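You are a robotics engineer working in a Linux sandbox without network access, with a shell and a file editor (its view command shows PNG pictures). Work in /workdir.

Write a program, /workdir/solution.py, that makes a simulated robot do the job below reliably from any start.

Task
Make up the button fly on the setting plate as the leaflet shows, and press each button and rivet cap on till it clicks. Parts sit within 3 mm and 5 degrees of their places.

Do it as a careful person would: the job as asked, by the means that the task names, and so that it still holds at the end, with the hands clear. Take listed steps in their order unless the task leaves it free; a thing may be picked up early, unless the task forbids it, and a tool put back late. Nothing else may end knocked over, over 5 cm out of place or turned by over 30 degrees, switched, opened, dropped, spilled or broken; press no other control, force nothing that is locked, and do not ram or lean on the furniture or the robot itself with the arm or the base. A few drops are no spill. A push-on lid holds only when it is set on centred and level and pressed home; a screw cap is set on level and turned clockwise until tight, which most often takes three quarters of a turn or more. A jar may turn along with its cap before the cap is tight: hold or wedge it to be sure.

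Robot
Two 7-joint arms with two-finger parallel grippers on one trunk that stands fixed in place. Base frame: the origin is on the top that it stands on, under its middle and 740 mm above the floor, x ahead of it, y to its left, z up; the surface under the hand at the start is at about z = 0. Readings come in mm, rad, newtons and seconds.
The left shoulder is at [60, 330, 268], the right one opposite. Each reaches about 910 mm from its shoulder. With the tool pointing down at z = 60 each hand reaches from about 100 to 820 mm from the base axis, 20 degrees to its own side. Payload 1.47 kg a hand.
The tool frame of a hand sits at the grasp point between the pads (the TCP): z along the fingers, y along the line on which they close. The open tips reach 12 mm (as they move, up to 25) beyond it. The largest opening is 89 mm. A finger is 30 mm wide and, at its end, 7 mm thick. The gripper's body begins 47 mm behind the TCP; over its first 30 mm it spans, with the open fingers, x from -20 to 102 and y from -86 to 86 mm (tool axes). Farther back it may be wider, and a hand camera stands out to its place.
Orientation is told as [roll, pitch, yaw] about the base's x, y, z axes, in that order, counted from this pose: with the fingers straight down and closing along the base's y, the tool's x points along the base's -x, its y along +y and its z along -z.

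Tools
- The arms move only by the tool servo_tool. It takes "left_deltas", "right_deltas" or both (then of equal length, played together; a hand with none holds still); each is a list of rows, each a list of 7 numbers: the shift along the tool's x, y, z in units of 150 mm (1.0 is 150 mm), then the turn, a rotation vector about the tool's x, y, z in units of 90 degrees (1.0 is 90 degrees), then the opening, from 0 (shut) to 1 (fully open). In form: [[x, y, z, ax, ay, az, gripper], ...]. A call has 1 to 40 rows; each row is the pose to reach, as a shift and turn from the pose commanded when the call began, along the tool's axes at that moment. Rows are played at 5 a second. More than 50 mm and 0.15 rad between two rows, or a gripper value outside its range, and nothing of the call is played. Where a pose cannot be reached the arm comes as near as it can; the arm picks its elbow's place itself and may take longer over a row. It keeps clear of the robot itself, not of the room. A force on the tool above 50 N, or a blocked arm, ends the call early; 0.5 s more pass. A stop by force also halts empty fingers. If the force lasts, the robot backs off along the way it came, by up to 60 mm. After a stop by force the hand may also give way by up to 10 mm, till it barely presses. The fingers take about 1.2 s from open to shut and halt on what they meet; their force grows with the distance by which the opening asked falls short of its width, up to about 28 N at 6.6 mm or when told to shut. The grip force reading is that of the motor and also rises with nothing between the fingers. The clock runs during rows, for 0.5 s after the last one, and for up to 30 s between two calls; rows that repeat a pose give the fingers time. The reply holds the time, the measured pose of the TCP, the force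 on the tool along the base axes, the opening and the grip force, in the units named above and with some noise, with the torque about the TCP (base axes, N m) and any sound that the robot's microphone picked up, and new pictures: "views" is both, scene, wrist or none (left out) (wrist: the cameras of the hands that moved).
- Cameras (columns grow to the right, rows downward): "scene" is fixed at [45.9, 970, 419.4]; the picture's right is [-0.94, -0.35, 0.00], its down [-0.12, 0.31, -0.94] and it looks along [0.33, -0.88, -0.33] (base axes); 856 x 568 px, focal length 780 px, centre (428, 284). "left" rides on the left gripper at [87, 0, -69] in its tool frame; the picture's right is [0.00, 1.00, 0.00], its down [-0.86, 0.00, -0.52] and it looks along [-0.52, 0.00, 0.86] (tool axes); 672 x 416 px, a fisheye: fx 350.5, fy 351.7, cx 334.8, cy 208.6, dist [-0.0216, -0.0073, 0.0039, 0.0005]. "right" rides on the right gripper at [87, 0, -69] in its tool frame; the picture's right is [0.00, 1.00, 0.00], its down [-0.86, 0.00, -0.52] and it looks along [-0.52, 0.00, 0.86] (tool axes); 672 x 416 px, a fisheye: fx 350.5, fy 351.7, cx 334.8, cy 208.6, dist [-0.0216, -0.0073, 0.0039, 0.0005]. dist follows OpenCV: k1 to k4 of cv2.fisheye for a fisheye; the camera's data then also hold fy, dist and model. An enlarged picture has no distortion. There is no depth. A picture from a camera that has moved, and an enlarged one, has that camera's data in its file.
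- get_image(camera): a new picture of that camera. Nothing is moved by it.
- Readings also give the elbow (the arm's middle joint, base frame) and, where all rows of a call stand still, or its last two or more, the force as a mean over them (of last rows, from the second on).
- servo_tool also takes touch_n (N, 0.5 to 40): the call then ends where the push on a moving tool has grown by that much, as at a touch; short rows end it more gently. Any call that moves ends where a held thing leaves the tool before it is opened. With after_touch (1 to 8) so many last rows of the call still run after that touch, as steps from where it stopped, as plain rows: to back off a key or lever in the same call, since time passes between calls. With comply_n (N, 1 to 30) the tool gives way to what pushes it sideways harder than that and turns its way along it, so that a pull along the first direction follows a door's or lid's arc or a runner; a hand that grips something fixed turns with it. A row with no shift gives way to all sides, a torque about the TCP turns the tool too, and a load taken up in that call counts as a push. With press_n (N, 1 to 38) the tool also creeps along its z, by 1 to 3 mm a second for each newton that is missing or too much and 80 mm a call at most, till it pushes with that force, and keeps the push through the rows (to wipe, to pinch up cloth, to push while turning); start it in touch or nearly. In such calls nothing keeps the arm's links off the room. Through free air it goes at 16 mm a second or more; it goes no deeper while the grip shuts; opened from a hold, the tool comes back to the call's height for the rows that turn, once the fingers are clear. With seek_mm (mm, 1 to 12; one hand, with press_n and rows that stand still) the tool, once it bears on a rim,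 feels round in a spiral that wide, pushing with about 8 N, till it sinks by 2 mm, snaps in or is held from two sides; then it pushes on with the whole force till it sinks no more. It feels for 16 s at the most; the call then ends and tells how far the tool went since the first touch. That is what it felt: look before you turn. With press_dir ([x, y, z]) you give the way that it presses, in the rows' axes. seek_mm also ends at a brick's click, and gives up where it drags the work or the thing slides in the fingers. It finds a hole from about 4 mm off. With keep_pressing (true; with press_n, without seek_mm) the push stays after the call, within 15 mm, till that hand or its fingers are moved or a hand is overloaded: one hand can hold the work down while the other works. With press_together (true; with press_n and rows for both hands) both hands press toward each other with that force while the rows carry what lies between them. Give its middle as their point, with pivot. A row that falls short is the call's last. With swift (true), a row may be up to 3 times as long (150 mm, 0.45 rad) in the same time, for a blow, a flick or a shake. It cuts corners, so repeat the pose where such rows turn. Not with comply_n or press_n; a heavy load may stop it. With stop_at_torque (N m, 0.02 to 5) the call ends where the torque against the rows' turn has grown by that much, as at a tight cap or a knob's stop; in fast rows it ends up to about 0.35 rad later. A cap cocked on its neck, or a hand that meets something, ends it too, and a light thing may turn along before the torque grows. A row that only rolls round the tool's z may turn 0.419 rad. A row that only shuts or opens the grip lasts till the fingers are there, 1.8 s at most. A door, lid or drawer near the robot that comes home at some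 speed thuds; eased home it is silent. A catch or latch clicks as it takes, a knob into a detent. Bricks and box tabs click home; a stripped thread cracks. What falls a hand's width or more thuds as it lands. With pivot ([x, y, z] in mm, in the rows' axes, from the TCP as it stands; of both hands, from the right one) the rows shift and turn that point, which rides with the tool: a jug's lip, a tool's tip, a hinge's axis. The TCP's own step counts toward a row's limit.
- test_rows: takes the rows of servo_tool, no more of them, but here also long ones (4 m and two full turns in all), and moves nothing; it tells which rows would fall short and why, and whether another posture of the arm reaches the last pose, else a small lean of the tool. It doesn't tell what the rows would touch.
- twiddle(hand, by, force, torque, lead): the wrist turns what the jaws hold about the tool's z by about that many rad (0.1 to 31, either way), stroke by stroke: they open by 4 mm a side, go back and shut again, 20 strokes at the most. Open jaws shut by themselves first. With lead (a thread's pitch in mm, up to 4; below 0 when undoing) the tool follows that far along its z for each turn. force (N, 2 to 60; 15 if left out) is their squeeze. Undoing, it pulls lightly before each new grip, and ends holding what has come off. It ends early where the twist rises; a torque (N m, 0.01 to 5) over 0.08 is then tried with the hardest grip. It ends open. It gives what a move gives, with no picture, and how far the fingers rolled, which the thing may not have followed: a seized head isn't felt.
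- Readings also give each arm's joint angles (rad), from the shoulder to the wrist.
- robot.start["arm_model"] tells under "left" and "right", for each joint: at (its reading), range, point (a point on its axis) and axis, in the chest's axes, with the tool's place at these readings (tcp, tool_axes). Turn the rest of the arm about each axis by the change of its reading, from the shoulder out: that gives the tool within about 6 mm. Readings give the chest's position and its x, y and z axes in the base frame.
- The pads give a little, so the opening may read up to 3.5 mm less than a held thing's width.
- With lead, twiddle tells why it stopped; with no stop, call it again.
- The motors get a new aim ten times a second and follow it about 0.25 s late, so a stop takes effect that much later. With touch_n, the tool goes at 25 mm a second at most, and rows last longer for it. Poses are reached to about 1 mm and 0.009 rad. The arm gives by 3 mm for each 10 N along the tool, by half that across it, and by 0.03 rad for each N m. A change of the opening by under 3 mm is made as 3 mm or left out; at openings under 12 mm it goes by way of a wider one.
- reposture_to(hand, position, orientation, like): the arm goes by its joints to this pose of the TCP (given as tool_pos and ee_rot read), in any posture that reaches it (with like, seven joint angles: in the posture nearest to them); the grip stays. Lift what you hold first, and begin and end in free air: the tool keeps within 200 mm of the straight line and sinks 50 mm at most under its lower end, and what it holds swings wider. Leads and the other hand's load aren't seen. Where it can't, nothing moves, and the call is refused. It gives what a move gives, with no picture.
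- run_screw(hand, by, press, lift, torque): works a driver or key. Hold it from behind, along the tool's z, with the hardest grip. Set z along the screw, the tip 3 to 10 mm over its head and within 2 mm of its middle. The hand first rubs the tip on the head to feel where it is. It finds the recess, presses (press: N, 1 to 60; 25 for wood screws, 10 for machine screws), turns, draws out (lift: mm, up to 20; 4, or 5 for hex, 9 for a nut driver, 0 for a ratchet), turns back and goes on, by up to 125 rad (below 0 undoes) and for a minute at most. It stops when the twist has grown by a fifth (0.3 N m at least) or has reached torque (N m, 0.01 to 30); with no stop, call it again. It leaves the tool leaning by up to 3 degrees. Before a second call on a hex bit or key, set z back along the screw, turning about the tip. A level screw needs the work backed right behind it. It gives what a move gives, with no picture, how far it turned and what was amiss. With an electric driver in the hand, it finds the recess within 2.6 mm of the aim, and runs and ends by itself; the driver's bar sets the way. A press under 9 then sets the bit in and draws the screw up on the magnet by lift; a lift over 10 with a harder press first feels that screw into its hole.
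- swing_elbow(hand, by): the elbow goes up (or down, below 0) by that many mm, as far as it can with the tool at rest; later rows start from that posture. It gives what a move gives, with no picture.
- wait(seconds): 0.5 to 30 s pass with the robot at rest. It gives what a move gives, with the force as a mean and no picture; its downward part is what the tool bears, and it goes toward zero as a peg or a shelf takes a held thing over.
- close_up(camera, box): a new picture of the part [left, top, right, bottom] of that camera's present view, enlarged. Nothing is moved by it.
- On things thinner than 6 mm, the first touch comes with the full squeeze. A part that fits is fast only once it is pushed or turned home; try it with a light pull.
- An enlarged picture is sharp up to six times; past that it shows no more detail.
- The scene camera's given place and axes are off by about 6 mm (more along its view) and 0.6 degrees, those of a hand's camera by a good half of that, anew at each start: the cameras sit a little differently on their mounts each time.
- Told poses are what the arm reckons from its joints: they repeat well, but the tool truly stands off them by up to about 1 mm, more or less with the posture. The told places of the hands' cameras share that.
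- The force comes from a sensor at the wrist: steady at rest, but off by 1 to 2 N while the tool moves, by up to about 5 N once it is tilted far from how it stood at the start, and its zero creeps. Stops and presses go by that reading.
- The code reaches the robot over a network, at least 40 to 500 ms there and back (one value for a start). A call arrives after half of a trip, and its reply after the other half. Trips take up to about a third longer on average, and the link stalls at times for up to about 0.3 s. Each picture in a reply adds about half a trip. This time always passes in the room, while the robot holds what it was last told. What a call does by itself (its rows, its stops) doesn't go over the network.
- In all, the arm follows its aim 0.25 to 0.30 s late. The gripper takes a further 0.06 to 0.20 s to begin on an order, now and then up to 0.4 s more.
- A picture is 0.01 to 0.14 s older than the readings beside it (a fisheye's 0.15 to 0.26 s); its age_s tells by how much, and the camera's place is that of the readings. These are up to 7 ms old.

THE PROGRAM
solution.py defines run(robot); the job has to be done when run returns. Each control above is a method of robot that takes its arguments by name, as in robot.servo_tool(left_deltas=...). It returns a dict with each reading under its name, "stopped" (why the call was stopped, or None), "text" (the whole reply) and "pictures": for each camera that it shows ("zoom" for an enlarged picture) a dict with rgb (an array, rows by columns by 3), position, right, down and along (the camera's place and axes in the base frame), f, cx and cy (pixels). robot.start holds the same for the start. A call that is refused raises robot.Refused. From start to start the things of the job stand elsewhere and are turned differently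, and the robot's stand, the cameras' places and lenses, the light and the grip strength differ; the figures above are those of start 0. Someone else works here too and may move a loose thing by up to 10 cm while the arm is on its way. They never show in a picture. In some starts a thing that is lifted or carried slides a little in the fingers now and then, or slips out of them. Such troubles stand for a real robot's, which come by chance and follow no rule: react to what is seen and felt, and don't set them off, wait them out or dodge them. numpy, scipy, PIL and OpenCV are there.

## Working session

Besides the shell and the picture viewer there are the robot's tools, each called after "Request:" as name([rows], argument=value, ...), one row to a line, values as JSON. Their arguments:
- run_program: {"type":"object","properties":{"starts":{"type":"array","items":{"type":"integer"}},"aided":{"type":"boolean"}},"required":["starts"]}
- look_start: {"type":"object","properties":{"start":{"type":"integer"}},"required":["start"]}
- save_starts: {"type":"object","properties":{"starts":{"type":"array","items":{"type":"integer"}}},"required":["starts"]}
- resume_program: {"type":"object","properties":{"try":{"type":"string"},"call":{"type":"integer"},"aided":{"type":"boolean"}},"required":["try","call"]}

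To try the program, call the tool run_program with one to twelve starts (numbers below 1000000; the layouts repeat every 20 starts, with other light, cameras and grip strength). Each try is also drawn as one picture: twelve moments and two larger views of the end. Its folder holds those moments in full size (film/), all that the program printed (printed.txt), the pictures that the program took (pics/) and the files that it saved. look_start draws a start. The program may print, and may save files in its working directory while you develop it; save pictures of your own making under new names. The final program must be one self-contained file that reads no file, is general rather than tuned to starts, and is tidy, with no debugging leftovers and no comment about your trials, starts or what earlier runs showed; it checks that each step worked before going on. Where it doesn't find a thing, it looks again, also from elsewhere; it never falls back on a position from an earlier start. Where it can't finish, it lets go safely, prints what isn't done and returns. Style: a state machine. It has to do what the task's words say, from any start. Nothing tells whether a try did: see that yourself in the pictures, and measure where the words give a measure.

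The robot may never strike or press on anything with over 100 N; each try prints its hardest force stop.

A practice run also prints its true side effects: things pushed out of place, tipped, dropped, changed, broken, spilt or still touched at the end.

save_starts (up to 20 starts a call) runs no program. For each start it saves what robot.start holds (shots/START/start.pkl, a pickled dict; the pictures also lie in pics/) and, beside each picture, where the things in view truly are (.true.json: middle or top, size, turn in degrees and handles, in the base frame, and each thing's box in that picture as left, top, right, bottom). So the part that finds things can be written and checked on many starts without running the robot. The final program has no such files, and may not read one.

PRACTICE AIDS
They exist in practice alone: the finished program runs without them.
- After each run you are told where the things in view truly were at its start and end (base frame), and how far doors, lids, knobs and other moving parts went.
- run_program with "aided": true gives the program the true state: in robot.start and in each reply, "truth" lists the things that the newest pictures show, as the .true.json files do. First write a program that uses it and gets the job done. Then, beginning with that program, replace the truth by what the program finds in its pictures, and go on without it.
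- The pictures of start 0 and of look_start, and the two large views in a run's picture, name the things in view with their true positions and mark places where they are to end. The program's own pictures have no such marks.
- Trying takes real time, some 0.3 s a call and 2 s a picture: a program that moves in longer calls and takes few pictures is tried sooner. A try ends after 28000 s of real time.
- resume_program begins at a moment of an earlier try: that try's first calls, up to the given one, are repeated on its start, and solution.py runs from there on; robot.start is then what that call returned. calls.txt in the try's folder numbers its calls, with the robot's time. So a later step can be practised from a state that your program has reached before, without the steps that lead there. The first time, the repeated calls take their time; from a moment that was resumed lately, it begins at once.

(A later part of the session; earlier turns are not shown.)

View /workdir/dev/m1.png

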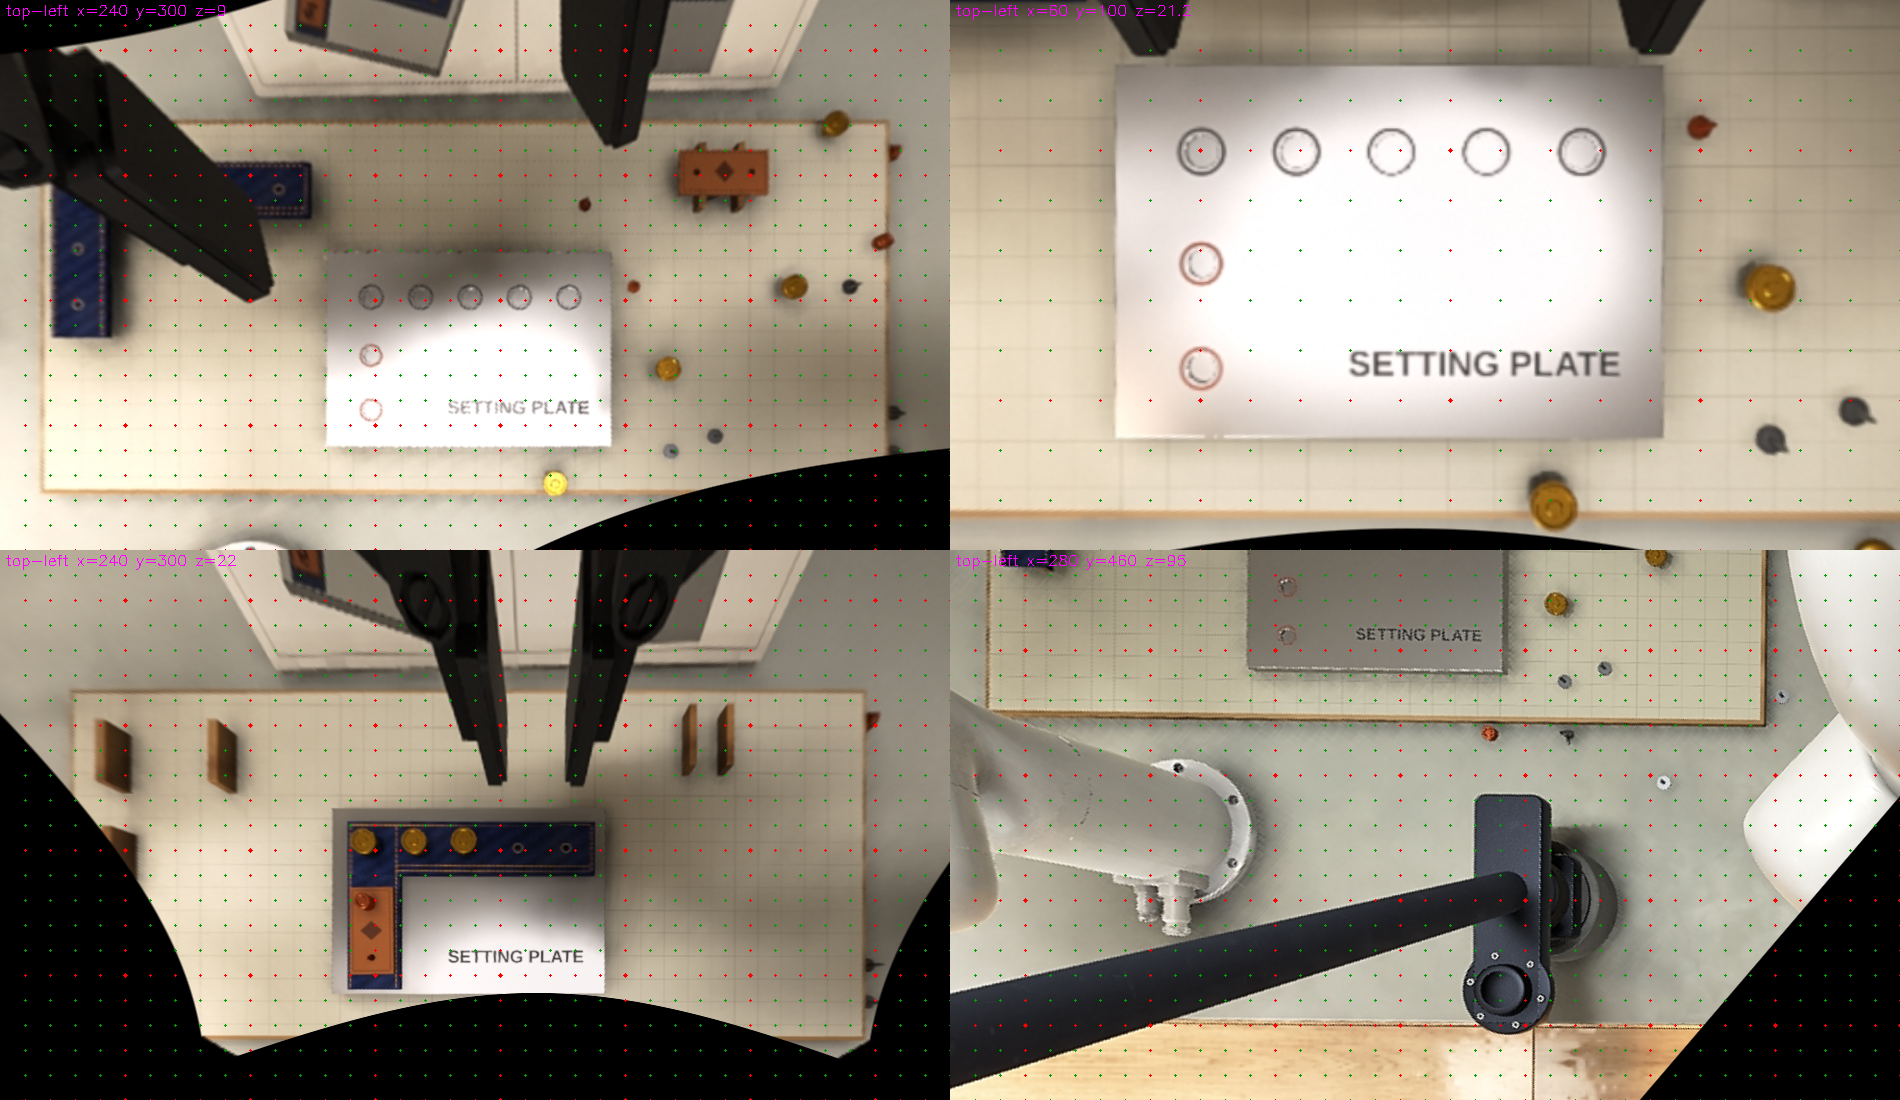

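```bash
cd /workdir && ls -la . dev runs shots | head -100 && cat dev/base.py dev/kin.py dev/pic.py dev/mont.py
```

```text
.:
total 40
drwxr-xr-x  7 agent agent 4096 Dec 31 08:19 .
drwxr-xr-x 22 root  root  4096 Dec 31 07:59 ..
drwxr-xr-x  2 agent agent 4096 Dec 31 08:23 dev
drwxr-xr-x  2 agent agent 4096 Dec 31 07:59 pics
drwxr-xr-x  6 agent agent 4096 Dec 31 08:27 runs
drwxr-xr-x 22 agent agent 4096 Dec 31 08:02 shots
-rw-r--r--  1 agent agent 6797 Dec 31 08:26 solution.py
drwxr-xr-x  3 agent agent 4096 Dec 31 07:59 start0

dev:
total 20020
drwxr-xr-x 2 agent agent     4096 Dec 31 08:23 .
drwxr-xr-x 7 agent agent     4096 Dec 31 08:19 ..
-rw-r--r-- 1 agent agent     2634 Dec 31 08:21 ba.py
-rw-r--r-- 1 agent agent     2418 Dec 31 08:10 base.py
-rw-r--r-- 1 agent agent      316 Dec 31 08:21 cal4.pkl
-rw-r--r-- 1 agent agent     1639 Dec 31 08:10 kin.py
-rw-r--r-- 1 agent agent  1962860 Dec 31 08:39 m1.png
-rw-r--r-- 1 agent agent  2409695 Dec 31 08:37 m2.png
-rw-r--r-- 1 agent agent  2526281 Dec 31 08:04 m3.png
-rw-r--r-- 1 agent agent      697 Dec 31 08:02 mont.py
-rw-r--r-- 1 agent agent 13555014 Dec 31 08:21 obs.pkl
-rw-r--r-- 1 agent agent      898 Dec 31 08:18 pic.py
-rw-r--r-- 1 agent agent     3334 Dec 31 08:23 prof.py

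runs:
total 24
drwxr-xr-x 6 agent agent 4096 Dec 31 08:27 .
drwxr-xr-x 7 agent agent 4096 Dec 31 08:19 ..
drwxr-xr-x 4 agent agent 4096 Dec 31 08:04 002_start0
drwxr-xr-x 4 agent agent 4096 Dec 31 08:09 003_start2
drwxr-xr-x 4 agent agent 4096 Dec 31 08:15 004_start2
drwxr-xr-x 4 agent agent 4096 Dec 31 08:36 005_start2

shots:
total 88
drwxr-xr-x 22 agent agent 4096 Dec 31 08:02 .
drwxr-xr-x  7 agent agent 4096 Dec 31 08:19 ..
drwxr-xr-x  3 agent agent 4096 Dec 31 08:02 0
drwxr-xr-x  3 agent agent 4096 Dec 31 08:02 1
drwxr-xr-x  3 agent agent 4096 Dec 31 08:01 10
drwxr-xr-x  3 agent agent 4096 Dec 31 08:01 11
drwxr-xr-x  3 agent agent 4096 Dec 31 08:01 12
drwxr-xr-x  3 agent agent 4096 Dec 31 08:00 13
drwxr-xr-x  3 agent agent 4096 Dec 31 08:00 14
drwxr-xr-x  3 agent agent 4096 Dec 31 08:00 15
drwxr-xr-x  3 agent agent 4096 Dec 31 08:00 16
drwxr-xr-x  3 agent agent 4096 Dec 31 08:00 17
drwxr-xr-x  3 agent agent 4096 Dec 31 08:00 18
drwxr-xr-x  3 agent agent 4096 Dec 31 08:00 19
drwxr-xr-x  3 agent agent 4096 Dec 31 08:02 2
drwxr-xr-x  3 agent agent 4096 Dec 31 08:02 3
drwxr-xr-x  3 agent agent 4096 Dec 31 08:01 4
drwxr-xr-x  3 agent agent 4096 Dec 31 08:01 5
drwxr-xr-x  3 agent agent 4096 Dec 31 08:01 6
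drwxr-xr-x  3 agent agent 4096 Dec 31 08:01 7
drwxr-xr-x  3 agent agent 4096 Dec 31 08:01 8
drwxr-xr-x  3 agent agent 4096 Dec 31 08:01 9
import numpy as np, cv2, pickle
from scipy.spatial.transform import Rotation as Rot
np.set_printoptions(suppress=True, precision=3, linewidth=200)
R0 = np.diag([-1., 1., -1.])
def down(yaw=0., pitch=0., roll=0.):
    return Rot.from_euler('xyz', [roll,pitch,yaw]).as_matrix() @ R0
class Arm:
    def __init__(s, robot, side, st):
        s.r, s.side, s.st = robot, side, st
        s.g = min(1., st['last'][side+'_width']/89.)
        s.cp, s.cR = s.p, s.R
    @property
    def p(s): return np.array(s.st['last'][s.side+'_tool_pos'], float)
    @property
    def R(s): return Rot.from_euler('xyz', s.st['last'][s.side+'_ee_rot']).as_matrix() @ R0
    def go(s, p=None, R=None, w=None, step=40., hold=0, **kw):
        p0, Ra = s.cp, s.cR
        p = p0 if p is None else np.array(p, float); R = Ra if R is None else R
        if w is not None: s.g = w/89.
        d = Ra.T@(p-p0); rv = Rot.from_matrix(Ra.T@R).as_rotvec()
        n = int(max(1, np.ceil(np.linalg.norm(d)/step), np.ceil(np.linalg.norm(rv)/0.14)))
        rows = [list(d*k/n/150)+list(rv*k/n/(np.pi/2))+[s.g] for k in range(1, n+1)]
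        rows += [rows[-1]]*hold
        rep = s.r.servo_tool(**{s.side+'_deltas': [[float(x) for x in r] for r in rows]}, **kw)
        s.st['last'] = rep
        s.cp, s.cR = p, R
        print(s.side, 'go', np.round(p,1), 'err', s.p-p, Rot.from_matrix(s.R@R.T).as_rotvec(), 'F',rep[s.side+'_contact_force'], 'w',rep[s.side+'_width'],rep[s.side+'_gripper_force'], (rep['stopped'] or '')[:70], rep['clock'])
        odd=[l for l in rep['text'].split('\n') if not l.startswith(('left','right','chest','clock','stopped'))]
        if odd: print('   ',odd)
        if rep['stopped'] or np.linalg.norm(s.p-p)>3: s.cp, s.cR = s.p, s.R; print('   at', s.p, rep[s.side+'_joint angles'])
        return rep
    def zoom(s, P, half):
        c = s.R.T@(np.array(P,float)-s.p)-np.array([87.8,1.2,-68.6])
        v = np.array([c[1], -0.8567*c[0]-0.5158*c[2], -0.5158*c[0]+0.8567*c[2]])
        r = np.hypot(v[0],v[1]); th=np.arctan2(r,v[2]); th*=1-0.0216*th**2
        u = np.array([334.8,208.6])+351*th*v[:2]/r; h=max(35,351*half/np.linalg.norm(v))
        return s.r.close_up(camera=s.side, box=[int(max(0,u[0]-h)),int(max(0,u[1]-h)),int(min(672,u[0]+h)),int(min(416,u[1]+h))])
    def view(s,P,R,d,**kw):
        cam=np.array([87.8,1.2,-68.6])+d*np.array([-0.5158,0,0.8567])
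        return s.go(np.array(P,float)-R@cam,R,**kw)
class Kin:
    def __init__(s, m, chest):
        s.q0=np.array(m['at']); s.lim=np.array(m['range']); s.pt=np.array(m['point'])+chest
        s.ax=np.array(m['axis']); s.ax/=np.linalg.norm(s.ax,axis=1)[:,None]
        s.tcp=np.array(m['tcp'])+chest; s.Rt=np.array(m['tool_axes']).T
    def fk(s,q):
        R=np.eye(3); t=np.zeros(3); P=[];A=[]
        Rs=Rot.from_rotvec(s.ax*(np.array(q)-s.q0)[:,None]).as_matrix()
        for i in range(7):
            P.append(R@s.pt[i]+t); A.append(R@s.ax[i])
            t=t+R@(s.pt[i]-Rs[i]@s.pt[i]); R=R@Rs[i]
        return R@s.tcp+t, R@s.Rt, np.array(P), np.array(A)
    def ik(s,p,R,q):
        q=np.array(q,float)
        for it in range(100):
            x,Rq,P,A=s.fk(q)
            e=np.r_[(p-x)/300,Rot.from_matrix(R@Rq.T).as_rotvec(),-0.05*q[2]]
            J=np.vstack([np.cross(A,x-P).T/300,A.T,0.05*np.eye(7)[2]])
            d=np.linalg.solve(J.T@J+1e-4*np.eye(7),J.T@e); q+=d*min(1,0.4/np.abs(d).max())
            if np.abs(d).max()<1e-4: break
        q[6]=(q[6]+np.pi)%(2*np.pi)-np.pi
        return q
def post(a,p,R):
    k=Kin(a.r.start['arm_model'][a.side],np.array(a.r.start['chest position']))
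    q=k.ik(np.array(p,float),R,a.st['last'][a.side+'_joint angles'])
    rpy=Rot.from_matrix(R@R0).as_euler('xyz')
    rep=a.r.reposture_to(hand=a.side,position=[float(x) for x in p],orientation=[float(x) for x in rpy],like=[float(x) for x in q])
    a.st['last']=rep; a.cp,a.cR=np.array(p,float),R
    print('post',p,q,'->',rep[a.side+'_joint angles'],a.p-p,rep['clock'],rep['stopped'],[l for l in rep['text'].split('\n') if not l.startswith(('left_','right_','chest','clock'))])
import json,cv2,numpy as np
def load(p):
    p=p[:-4] if p.endswith('.png') else p
    d=json.load(open(p+'.json'))
    for k in ('position','right','down','along','dist'):
        if k in d: d[k]=np.array(d[k])
    d['rgb']=cv2.imread(p+'.png')[:,:,::-1].copy(); return d
def proj(d,P):
    v=(np.asarray(P,float)-d['position'])@np.array([d['right'],d['down'],d['along']]).T
    if d.get('model')=='fisheye':
        r=np.hypot(v[...,0],v[...,1])+1e-9; t=np.arctan2(r,v[...,2]); k=d['dist']
        s=t*(1+k[0]*t**2+k[1]*t**4+k[2]*t**6+k[3]*t**8)/r
    else: s=1/v[...,2]
    return np.stack([d['cx']+d['f']*s*v[...,0],d['cy']+d.get('fy',d['f'])*s*v[...,1]],-1)
def ortho(d,x0,x1,y0,y1,z,res):
    X,Y=np.meshgrid(np.arange(x1,x0,-res),np.arange(y1,y0,-res),indexing='ij')
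    u=proj(d,np.stack([X,Y,0*X+z],-1)).astype(np.float32)
    return cv2.remap(d['rgb'],u[...,0],u[...,1],cv2.INTER_LINEAR)
import cv2,sys,numpy as np
def mont(ims,cols,scale=1.0):
    ims=[cv2.resize(i,None,fx=scale,fy=scale,interpolation=cv2.INTER_AREA if scale<1 else cv2.INTER_CUBIC) for i in ims]
    h=max(i.shape[0] for i in ims);w=max(i.shape[1] for i in ims)
    rows=(len(ims)+cols-1)//cols
    o=np.zeros((rows*h,cols*w,3),np.uint8)
    for k,i in enumerate(ims):
        o[k//cols*h:k//cols*h+i.shape[0],k%cols*w:k%cols*w+i.shape[1]]=i
    return o
if __name__=='__main__':
    out,cols,scale=sys.argv[1],int(sys.argv[2]),float(sys.argv[3])
    ims=[]
    for f in sys.argv[4:]:
        i=cv2.imread(f); cv2.putText(i,f[-30:],(5,20),0,0.6,(0,255,0),2); ims.append(i)
    cv2.imwrite(out,mont(ims,cols,scale))
```

```bash
cd /workdir && cat solution.py && cat dev/ba.py
```

```text
import numpy as np, cv2, pickle
from scipy.spatial.transform import Rotation as Rot
np.set_printoptions(suppress=True, precision=3, linewidth=200)
R0 = np.diag([-1., 1., -1.])
def down(yaw=0., pitch=0., roll=0.):
    return Rot.from_euler('xyz', [roll,pitch,yaw]).as_matrix() @ R0
class Arm:
    def __init__(s, robot, side, st):
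        s.r, s.side, s.st = robot, side, st
        s.g = min(1., st['last'][side+'_width']/89.)
        s.cp, s.cR = s.p, s.R
    @property
    def p(s): return np.array(s.st['last'][s.side+'_tool_pos'], float)
    @property
    def R(s): return Rot.from_euler('xyz', s.st['last'][s.side+'_ee_rot']).as_matrix() @ R0
    def go(s, p=None, R=None, w=None, step=40., hold=0, **kw):
        p0, Ra = s.cp, s.cR
        p = p0 if p is None else np.array(p, float); R = Ra if R is None else R
        if w is not None: s.g = w/89.
        d = Ra.T@(p-p0); rv = Rot.from_matrix(Ra.T@R).as_rotvec()
        n = int(max(1, np.ceil(np.linalg.norm(d)/step), np.ceil(np.linalg.norm(rv)/0.14)))
        rows = [list(d*k/n/150)+list(rv*k/n/(np.pi/2))+[s.g] for k in range(1, n+1)]
        rows += [rows[-1]]*hold
        rep = s.r.servo_tool(**{s.side+'_deltas': [[float(x) for x in r] for r in rows]}, **kw)
        s.st['last'] = rep
        s.cp, s.cR = p, R
        print(s.side, 'go', np.round(p,1), 'err', s.p-p, Rot.from_matrix(s.R@R.T).as_rotvec(), 'F',rep[s.side+'_contact_force'], 'w',rep[s.side+'_width'],rep[s.side+'_gripper_force'], (rep['stopped'] or '')[:70], rep['clock'])
        odd=[l for l in rep['text'].split('\n') if not l.startswith(('left','right','chest','clock','stopped'))]
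        if odd: print('   ',odd)
        if rep['stopped'] or np.linalg.norm(s.p-p)>3: s.cp, s.cR = s.p, s.R; print('   at', s.p, rep[s.side+'_joint angles'])
        return rep
    def zoom(s, P, half):
        c = s.R.T@(np.array(P,float)-s.p)-np.array([87.8,1.2,-68.6])
        v = np.array([c[1], -0.8567*c[0]-0.5158*c[2], -0.5158*c[0]+0.8567*c[2]])
        r = np.hypot(v[0],v[1]); th=np.arctan2(r,v[2]); th*=1-0.0216*th**2
        u = np.array([334.8,208.6])+351*th*v[:2]/r; h=max(35,351*half/np.linalg.norm(v))
        return s.r.close_up(camera=s.side, box=[int(max(0,u[0]-h)),int(max(0,u[1]-h)),int(min(672,u[0]+h)),int(min(416,u[1]+h))])
    def view(s,P,R,d,**kw):
        cam=np.array([87.8,1.2,-68.6])+d*np.array([-0.5158,0,0.8567])
        return s.go(np.array(P,float)-R@cam,R,**kw)
class Kin:
    def __init__(s, m, chest):
        s.q0=np.array(m['at']); s.lim=np.array(m['range']); s.pt=np.array(m['point'])+chest
        s.ax=np.array(m['axis']); s.ax/=np.linalg.norm(s.ax,axis=1)[:,None]
        s.tcp=np.array(m['tcp'])+chest; s.Rt=np.array(m['tool_axes']).T
    def fk(s,q):
        R=np.eye(3); t=np.zeros(3); P=[];A=[]
        Rs=Rot.from_rotvec(s.ax*(np.array(q)-s.q0)[:,None]).as_matrix()
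        for i in range(7):
            P.append(R@s.pt[i]+t); A.append(R@s.ax[i])
            t=t+R@(s.pt[i]-Rs[i]@s.pt[i]); R=R@Rs[i]
        return R@s.tcp+t, R@s.Rt, np.array(P), np.array(A)
    def ik(s,p,R,q):
        q=np.array(q,float)
        for it in range(100):
            x,Rq,P,A=s.fk(q)
            e=np.r_[(p-x)/300,Rot.from_matrix(R@Rq.T).as_rotvec(),-0.05*q[2]]
            J=np.vstack([np.cross(A,x-P).T/300,A.T,0.05*np.eye(7)[2]])
            d=np.linalg.solve(J.T@J+1e-4*np.eye(7),J.T@e); q+=d*min(1,0.4/np.abs(d).max())
            if np.abs(d).max()<1e-4: break
        q[6]=(q[6]+np.pi)%(2*np.pi)-np.pi
        return q
def post(a,p,R):
    k=Kin(a.r.start['arm_model'][a.side],np.array(a.r.start['chest position']))
    q=k.ik(np.array(p,float),R,a.st['last'][a.side+'_joint angles'])
    rpy=Rot.from_matrix(R@R0).as_euler('xyz')
    rep=a.r.reposture_to(hand=a.side,position=[float(x) for x in p],orientation=[float(x) for x in rpy],like=[float(x) for x in q])
    a.st['last']=rep; a.cp,a.cR=np.array(p,float),R
    print('post',p,q,'->',rep[a.side+'_joint angles'],a.p-p,rep['clock'],rep['stopped'],[l for l in rep['text'].split('\n') if not l.startswith(('left_','right_','chest','clock'))])
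def run(robot):
    st={'last':robot.start}
    L=Arm(robot,'left',st); A=Arm(robot,'right',st)
    L.go([330,300,300],down())
    post(L,[380,420,250],down(-np.pi/2))
    post(A,[330,-50,120],down())
    def exact(a,p):
        p=np.array(p,float); a.go(p)
        for i in range(4):
            e=p-a.p
            if np.hypot(*e[:2])<.3: break
            a.go(a.cp+e*0.8)
        print('  exact',a.p-p)
    C=np.array([315.3,230.1])
    for k,(src,dst,err) in enumerate((((195,-5),(0,0),0),((207,-40),(0,-38),1.),((326,-147),(0,-76),2.),((391,64),(-45,0),0),((326,25),(-87,0),.7))):
        print('PART',k)
        ox=9; x,y=src
        A.go([x+ox,y,70],down(),w=16,hold=4); A.go([x+ox,y,37.5],step=5); A.go(w=0); 
        if k==0: A.zoom([x,y,12],20)
        A.go([x+ox,y,75],step=10,hold=2); A.zoom(A.p+[-ox,0,-27],14)
        t=C+dst+[ox,err]; A.go([*t,75]); exact(A,[*t,53]); A.zoom(A.p+[-ox,0,-27],14)
        A.go(A.cp-[0,0,8],step=.5,touch_n=2)
        if A.p[2]>48.7:
            A.go(hold=4,press_n=8,seek_mm=3); A.cp=A.p; print('  now',A.p)
        A.go(w=12); A.go(A.p+[0,0,35],step=8,hold=2); A.zoom([*(C+dst),23],14)
    A.go([330,-50,100]); A.go([420,-250,100])
    print('DENIM')
    L.go([394.5,393,90],w=62,hold=3,views='wrist'); exact(L,[394.5,393,46]); L.go(w=36); L.go([394.5,393,85],step=8,hold=2,views='wrist')
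    t=C+[0,-57]; L.go([*t,85]); exact(L,[*t,60]); robot.get_image(camera='left')
    L.go(L.cp-[0,0,20],step=.8,touch_n=4,views='wrist'); L.go(w=60); L.go([*t,110],step=10,hold=2,views='wrist'); L.go([380,420,250])
    print('PATCH')
    A.go([410,-40,90],w=84,hold=3); exact(A,[410,-40,39]); A.go(w=62); A.go([410,-40,85],step=8,hold=2,views='wrist')
    t=C+[-66,0]; A.go([*t,85],down(-np.pi/2)); exact(A,[*t,57]); A.zoom([*t,38],45)
    A.go(A.cp-[0,0,18],step=.8,touch_n=4); A.go(w=80); A.go([*t,90],step=10,hold=2,views='wrist')
    for k,(src,dst,w,h,err) in enumerate((((260,0),(0,0),19,4,0),((324,-98),(0,-38),19,4,1.2),((451,-130),(0,-76),19,4,0),((361,-171),(-45,0),12,1.8,0))):
        print('BUTTON',k)
        x,y=src
        A.go([x,y,80],down(),w=w+12,hold=4); exact(A,[x,y,34.4+h]); A.go(w=0); A.go([x,y,80],step=10)
        t=C+dst+[0,err]; A.go([*t,80]); exact(A,[*t,62+h]); A.zoom(A.p+[0,0,-27],18)
        A.go(A.cp-[0,0,16],step=.6,touch_n=3)
        if k in (0,1):
            A.go(A.cp-[0,0,20],step=.5,touch_n=36)
        elif k==3:
            A.go(hold=15,press_n=36); A.cp=A.p; print('  now',A.p)
        else:
            A.go(w=w+10); A.go([*t,70],step=8); A.zoom([*t,30],18); A.go(w=0); A.go([*t,55],step=.6,touch_n=3); A.go(A.cp-[0,0,20],step=.5,touch_n=36)
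        A.go(w=w+10); A.go([*t,85],step=8,hold=2); A.zoom([*t,30],18)
    A.go([300,100,150],hold=2,views='both')
exec(open('/workdir/dev/base.py').read()); exec(open('/workdir/dev/pic.py').read())
from scipy.optimize import least_squares
from scipy.ndimage import map_coordinates, gaussian_filter
def ring(d,c,z,r):
    g=gaussian_filter(np.log(d['rgb'][...,1].astype(float)+10),0.6)
    a=np.linspace(0,2*np.pi,72,endpoint=False); e=np.stack([np.cos(a),np.sin(a),0*a],1)
    def S(P): u=proj(d,P); return map_coordinates(g,[u[...,1],u[...,0]],order=1,cval=np.nan)
    c=np.array([c[0],c[1],z],float)
    for span,st in ((7,.3),(.4,.03)):
        o=np.stack(np.meshgrid(np.arange(-span,span,st),np.arange(-span,span,st),[0]),-1).reshape(-1,1,3)
        sc=(np.clip(S(c+o+e*(r+.9))-S(c+o+e*(r+.25)),-.5,.5)+np.clip(S(c+o+e*(r-.9))-S(c+o+e*(r-.25)),-.5,.5)).mean(1)
        if np.isnan(sc).all(): return None,0
        k=np.nanargmax(sc); c=c+o[k,0]
    return c,sc[k]
P='/workdir/runs/004_start2/pics/'
guess=[(316,81.5),(316,117.5),(316,153.5),(316,189.5),(316,225.5),(273,226),(232,226)]
obs=[]
for n in (103,106,108,110,113,115,117,120,122,124):
    d=load(P+'%03d_zoom'%n); out=[]
    for i,c in enumerate(guess):
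        best=max((ring(d,c,21,r)+(r,) for r in ((8.2,8.4,8.6) if i<5 else (7.3,7.5,7.7))),key=lambda t:t[1])
        if best[1]>0.25: obs.append((d,i,proj(d,best[0]),n)); out.append((i,*np.round(best[0][:2],1).tolist(),round(float(best[1]),2),best[2]))
    print(n,out)
pickle.dump(obs,open('/workdir/dev/obs.pkl','wb'))
def res(x):
    r=[]
    for d,i,u,n in obs:
        C=np.array([d['right'],d['down'],d['along']]).T; e=dict(d); e['position']=d['position']+C@x[:3]
        e['right'],e['down'],e['along']=(C@Rot.from_rotvec(x[3:6]).as_matrix()).T
        X=np.r_[x[7+2*i:9+2*i],x[6]]
        r+=list((proj(e,X)-u)*np.linalg.norm(X-e['position'])/d['f'])
    return np.r_[r,x[:3]*0.03,x[3:6]*20,(x[7:]-np.ravel(guess))*1e-3]
s=least_squares(res,np.r_[np.zeros(6),21,np.ravel(guess)],loss='soft_l1',f_scale=0.3)
print(s.x[:7],np.degrees(s.x[3:6])); print(s.x[7:].reshape(-1,2))
r=s.fun[:2*len(obs)].reshape(-1,2)
for n in sorted({o[3] for o in obs}): m=[o[3]==n for o in obs]; print(n,r[m].mean(0),r[m].std(0))
pickle.dump(s.x,open('/workdir/dev/cal4.pkl','wb'))
def fix(d,x=s.x):
    C=np.array([d['right'],d['down'],d['along']]).T; e=dict(d); e['position']=d['position']+C@x[:3]
    e['right'],e['down'],e['along']=(C@Rot.from_rotvec(x[3:6]).as_matrix()).T; return e
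X=s.x[7:].reshape(-1,2); o=[]
for n,i in ((103,2),(103,5),(106,2),(106,5)):
    c=X[i]; o.append(ortho(fix(load(P+'%03d_zoom'%n)),c[0]-10,c[0]+10,c[1]-10,c[1]+10,s.x[6],0.05))
cv2.imwrite('/workdir/dev/m1.png',np.hstack([a[:400,:400] for a in o])[:,:,::-1])
```

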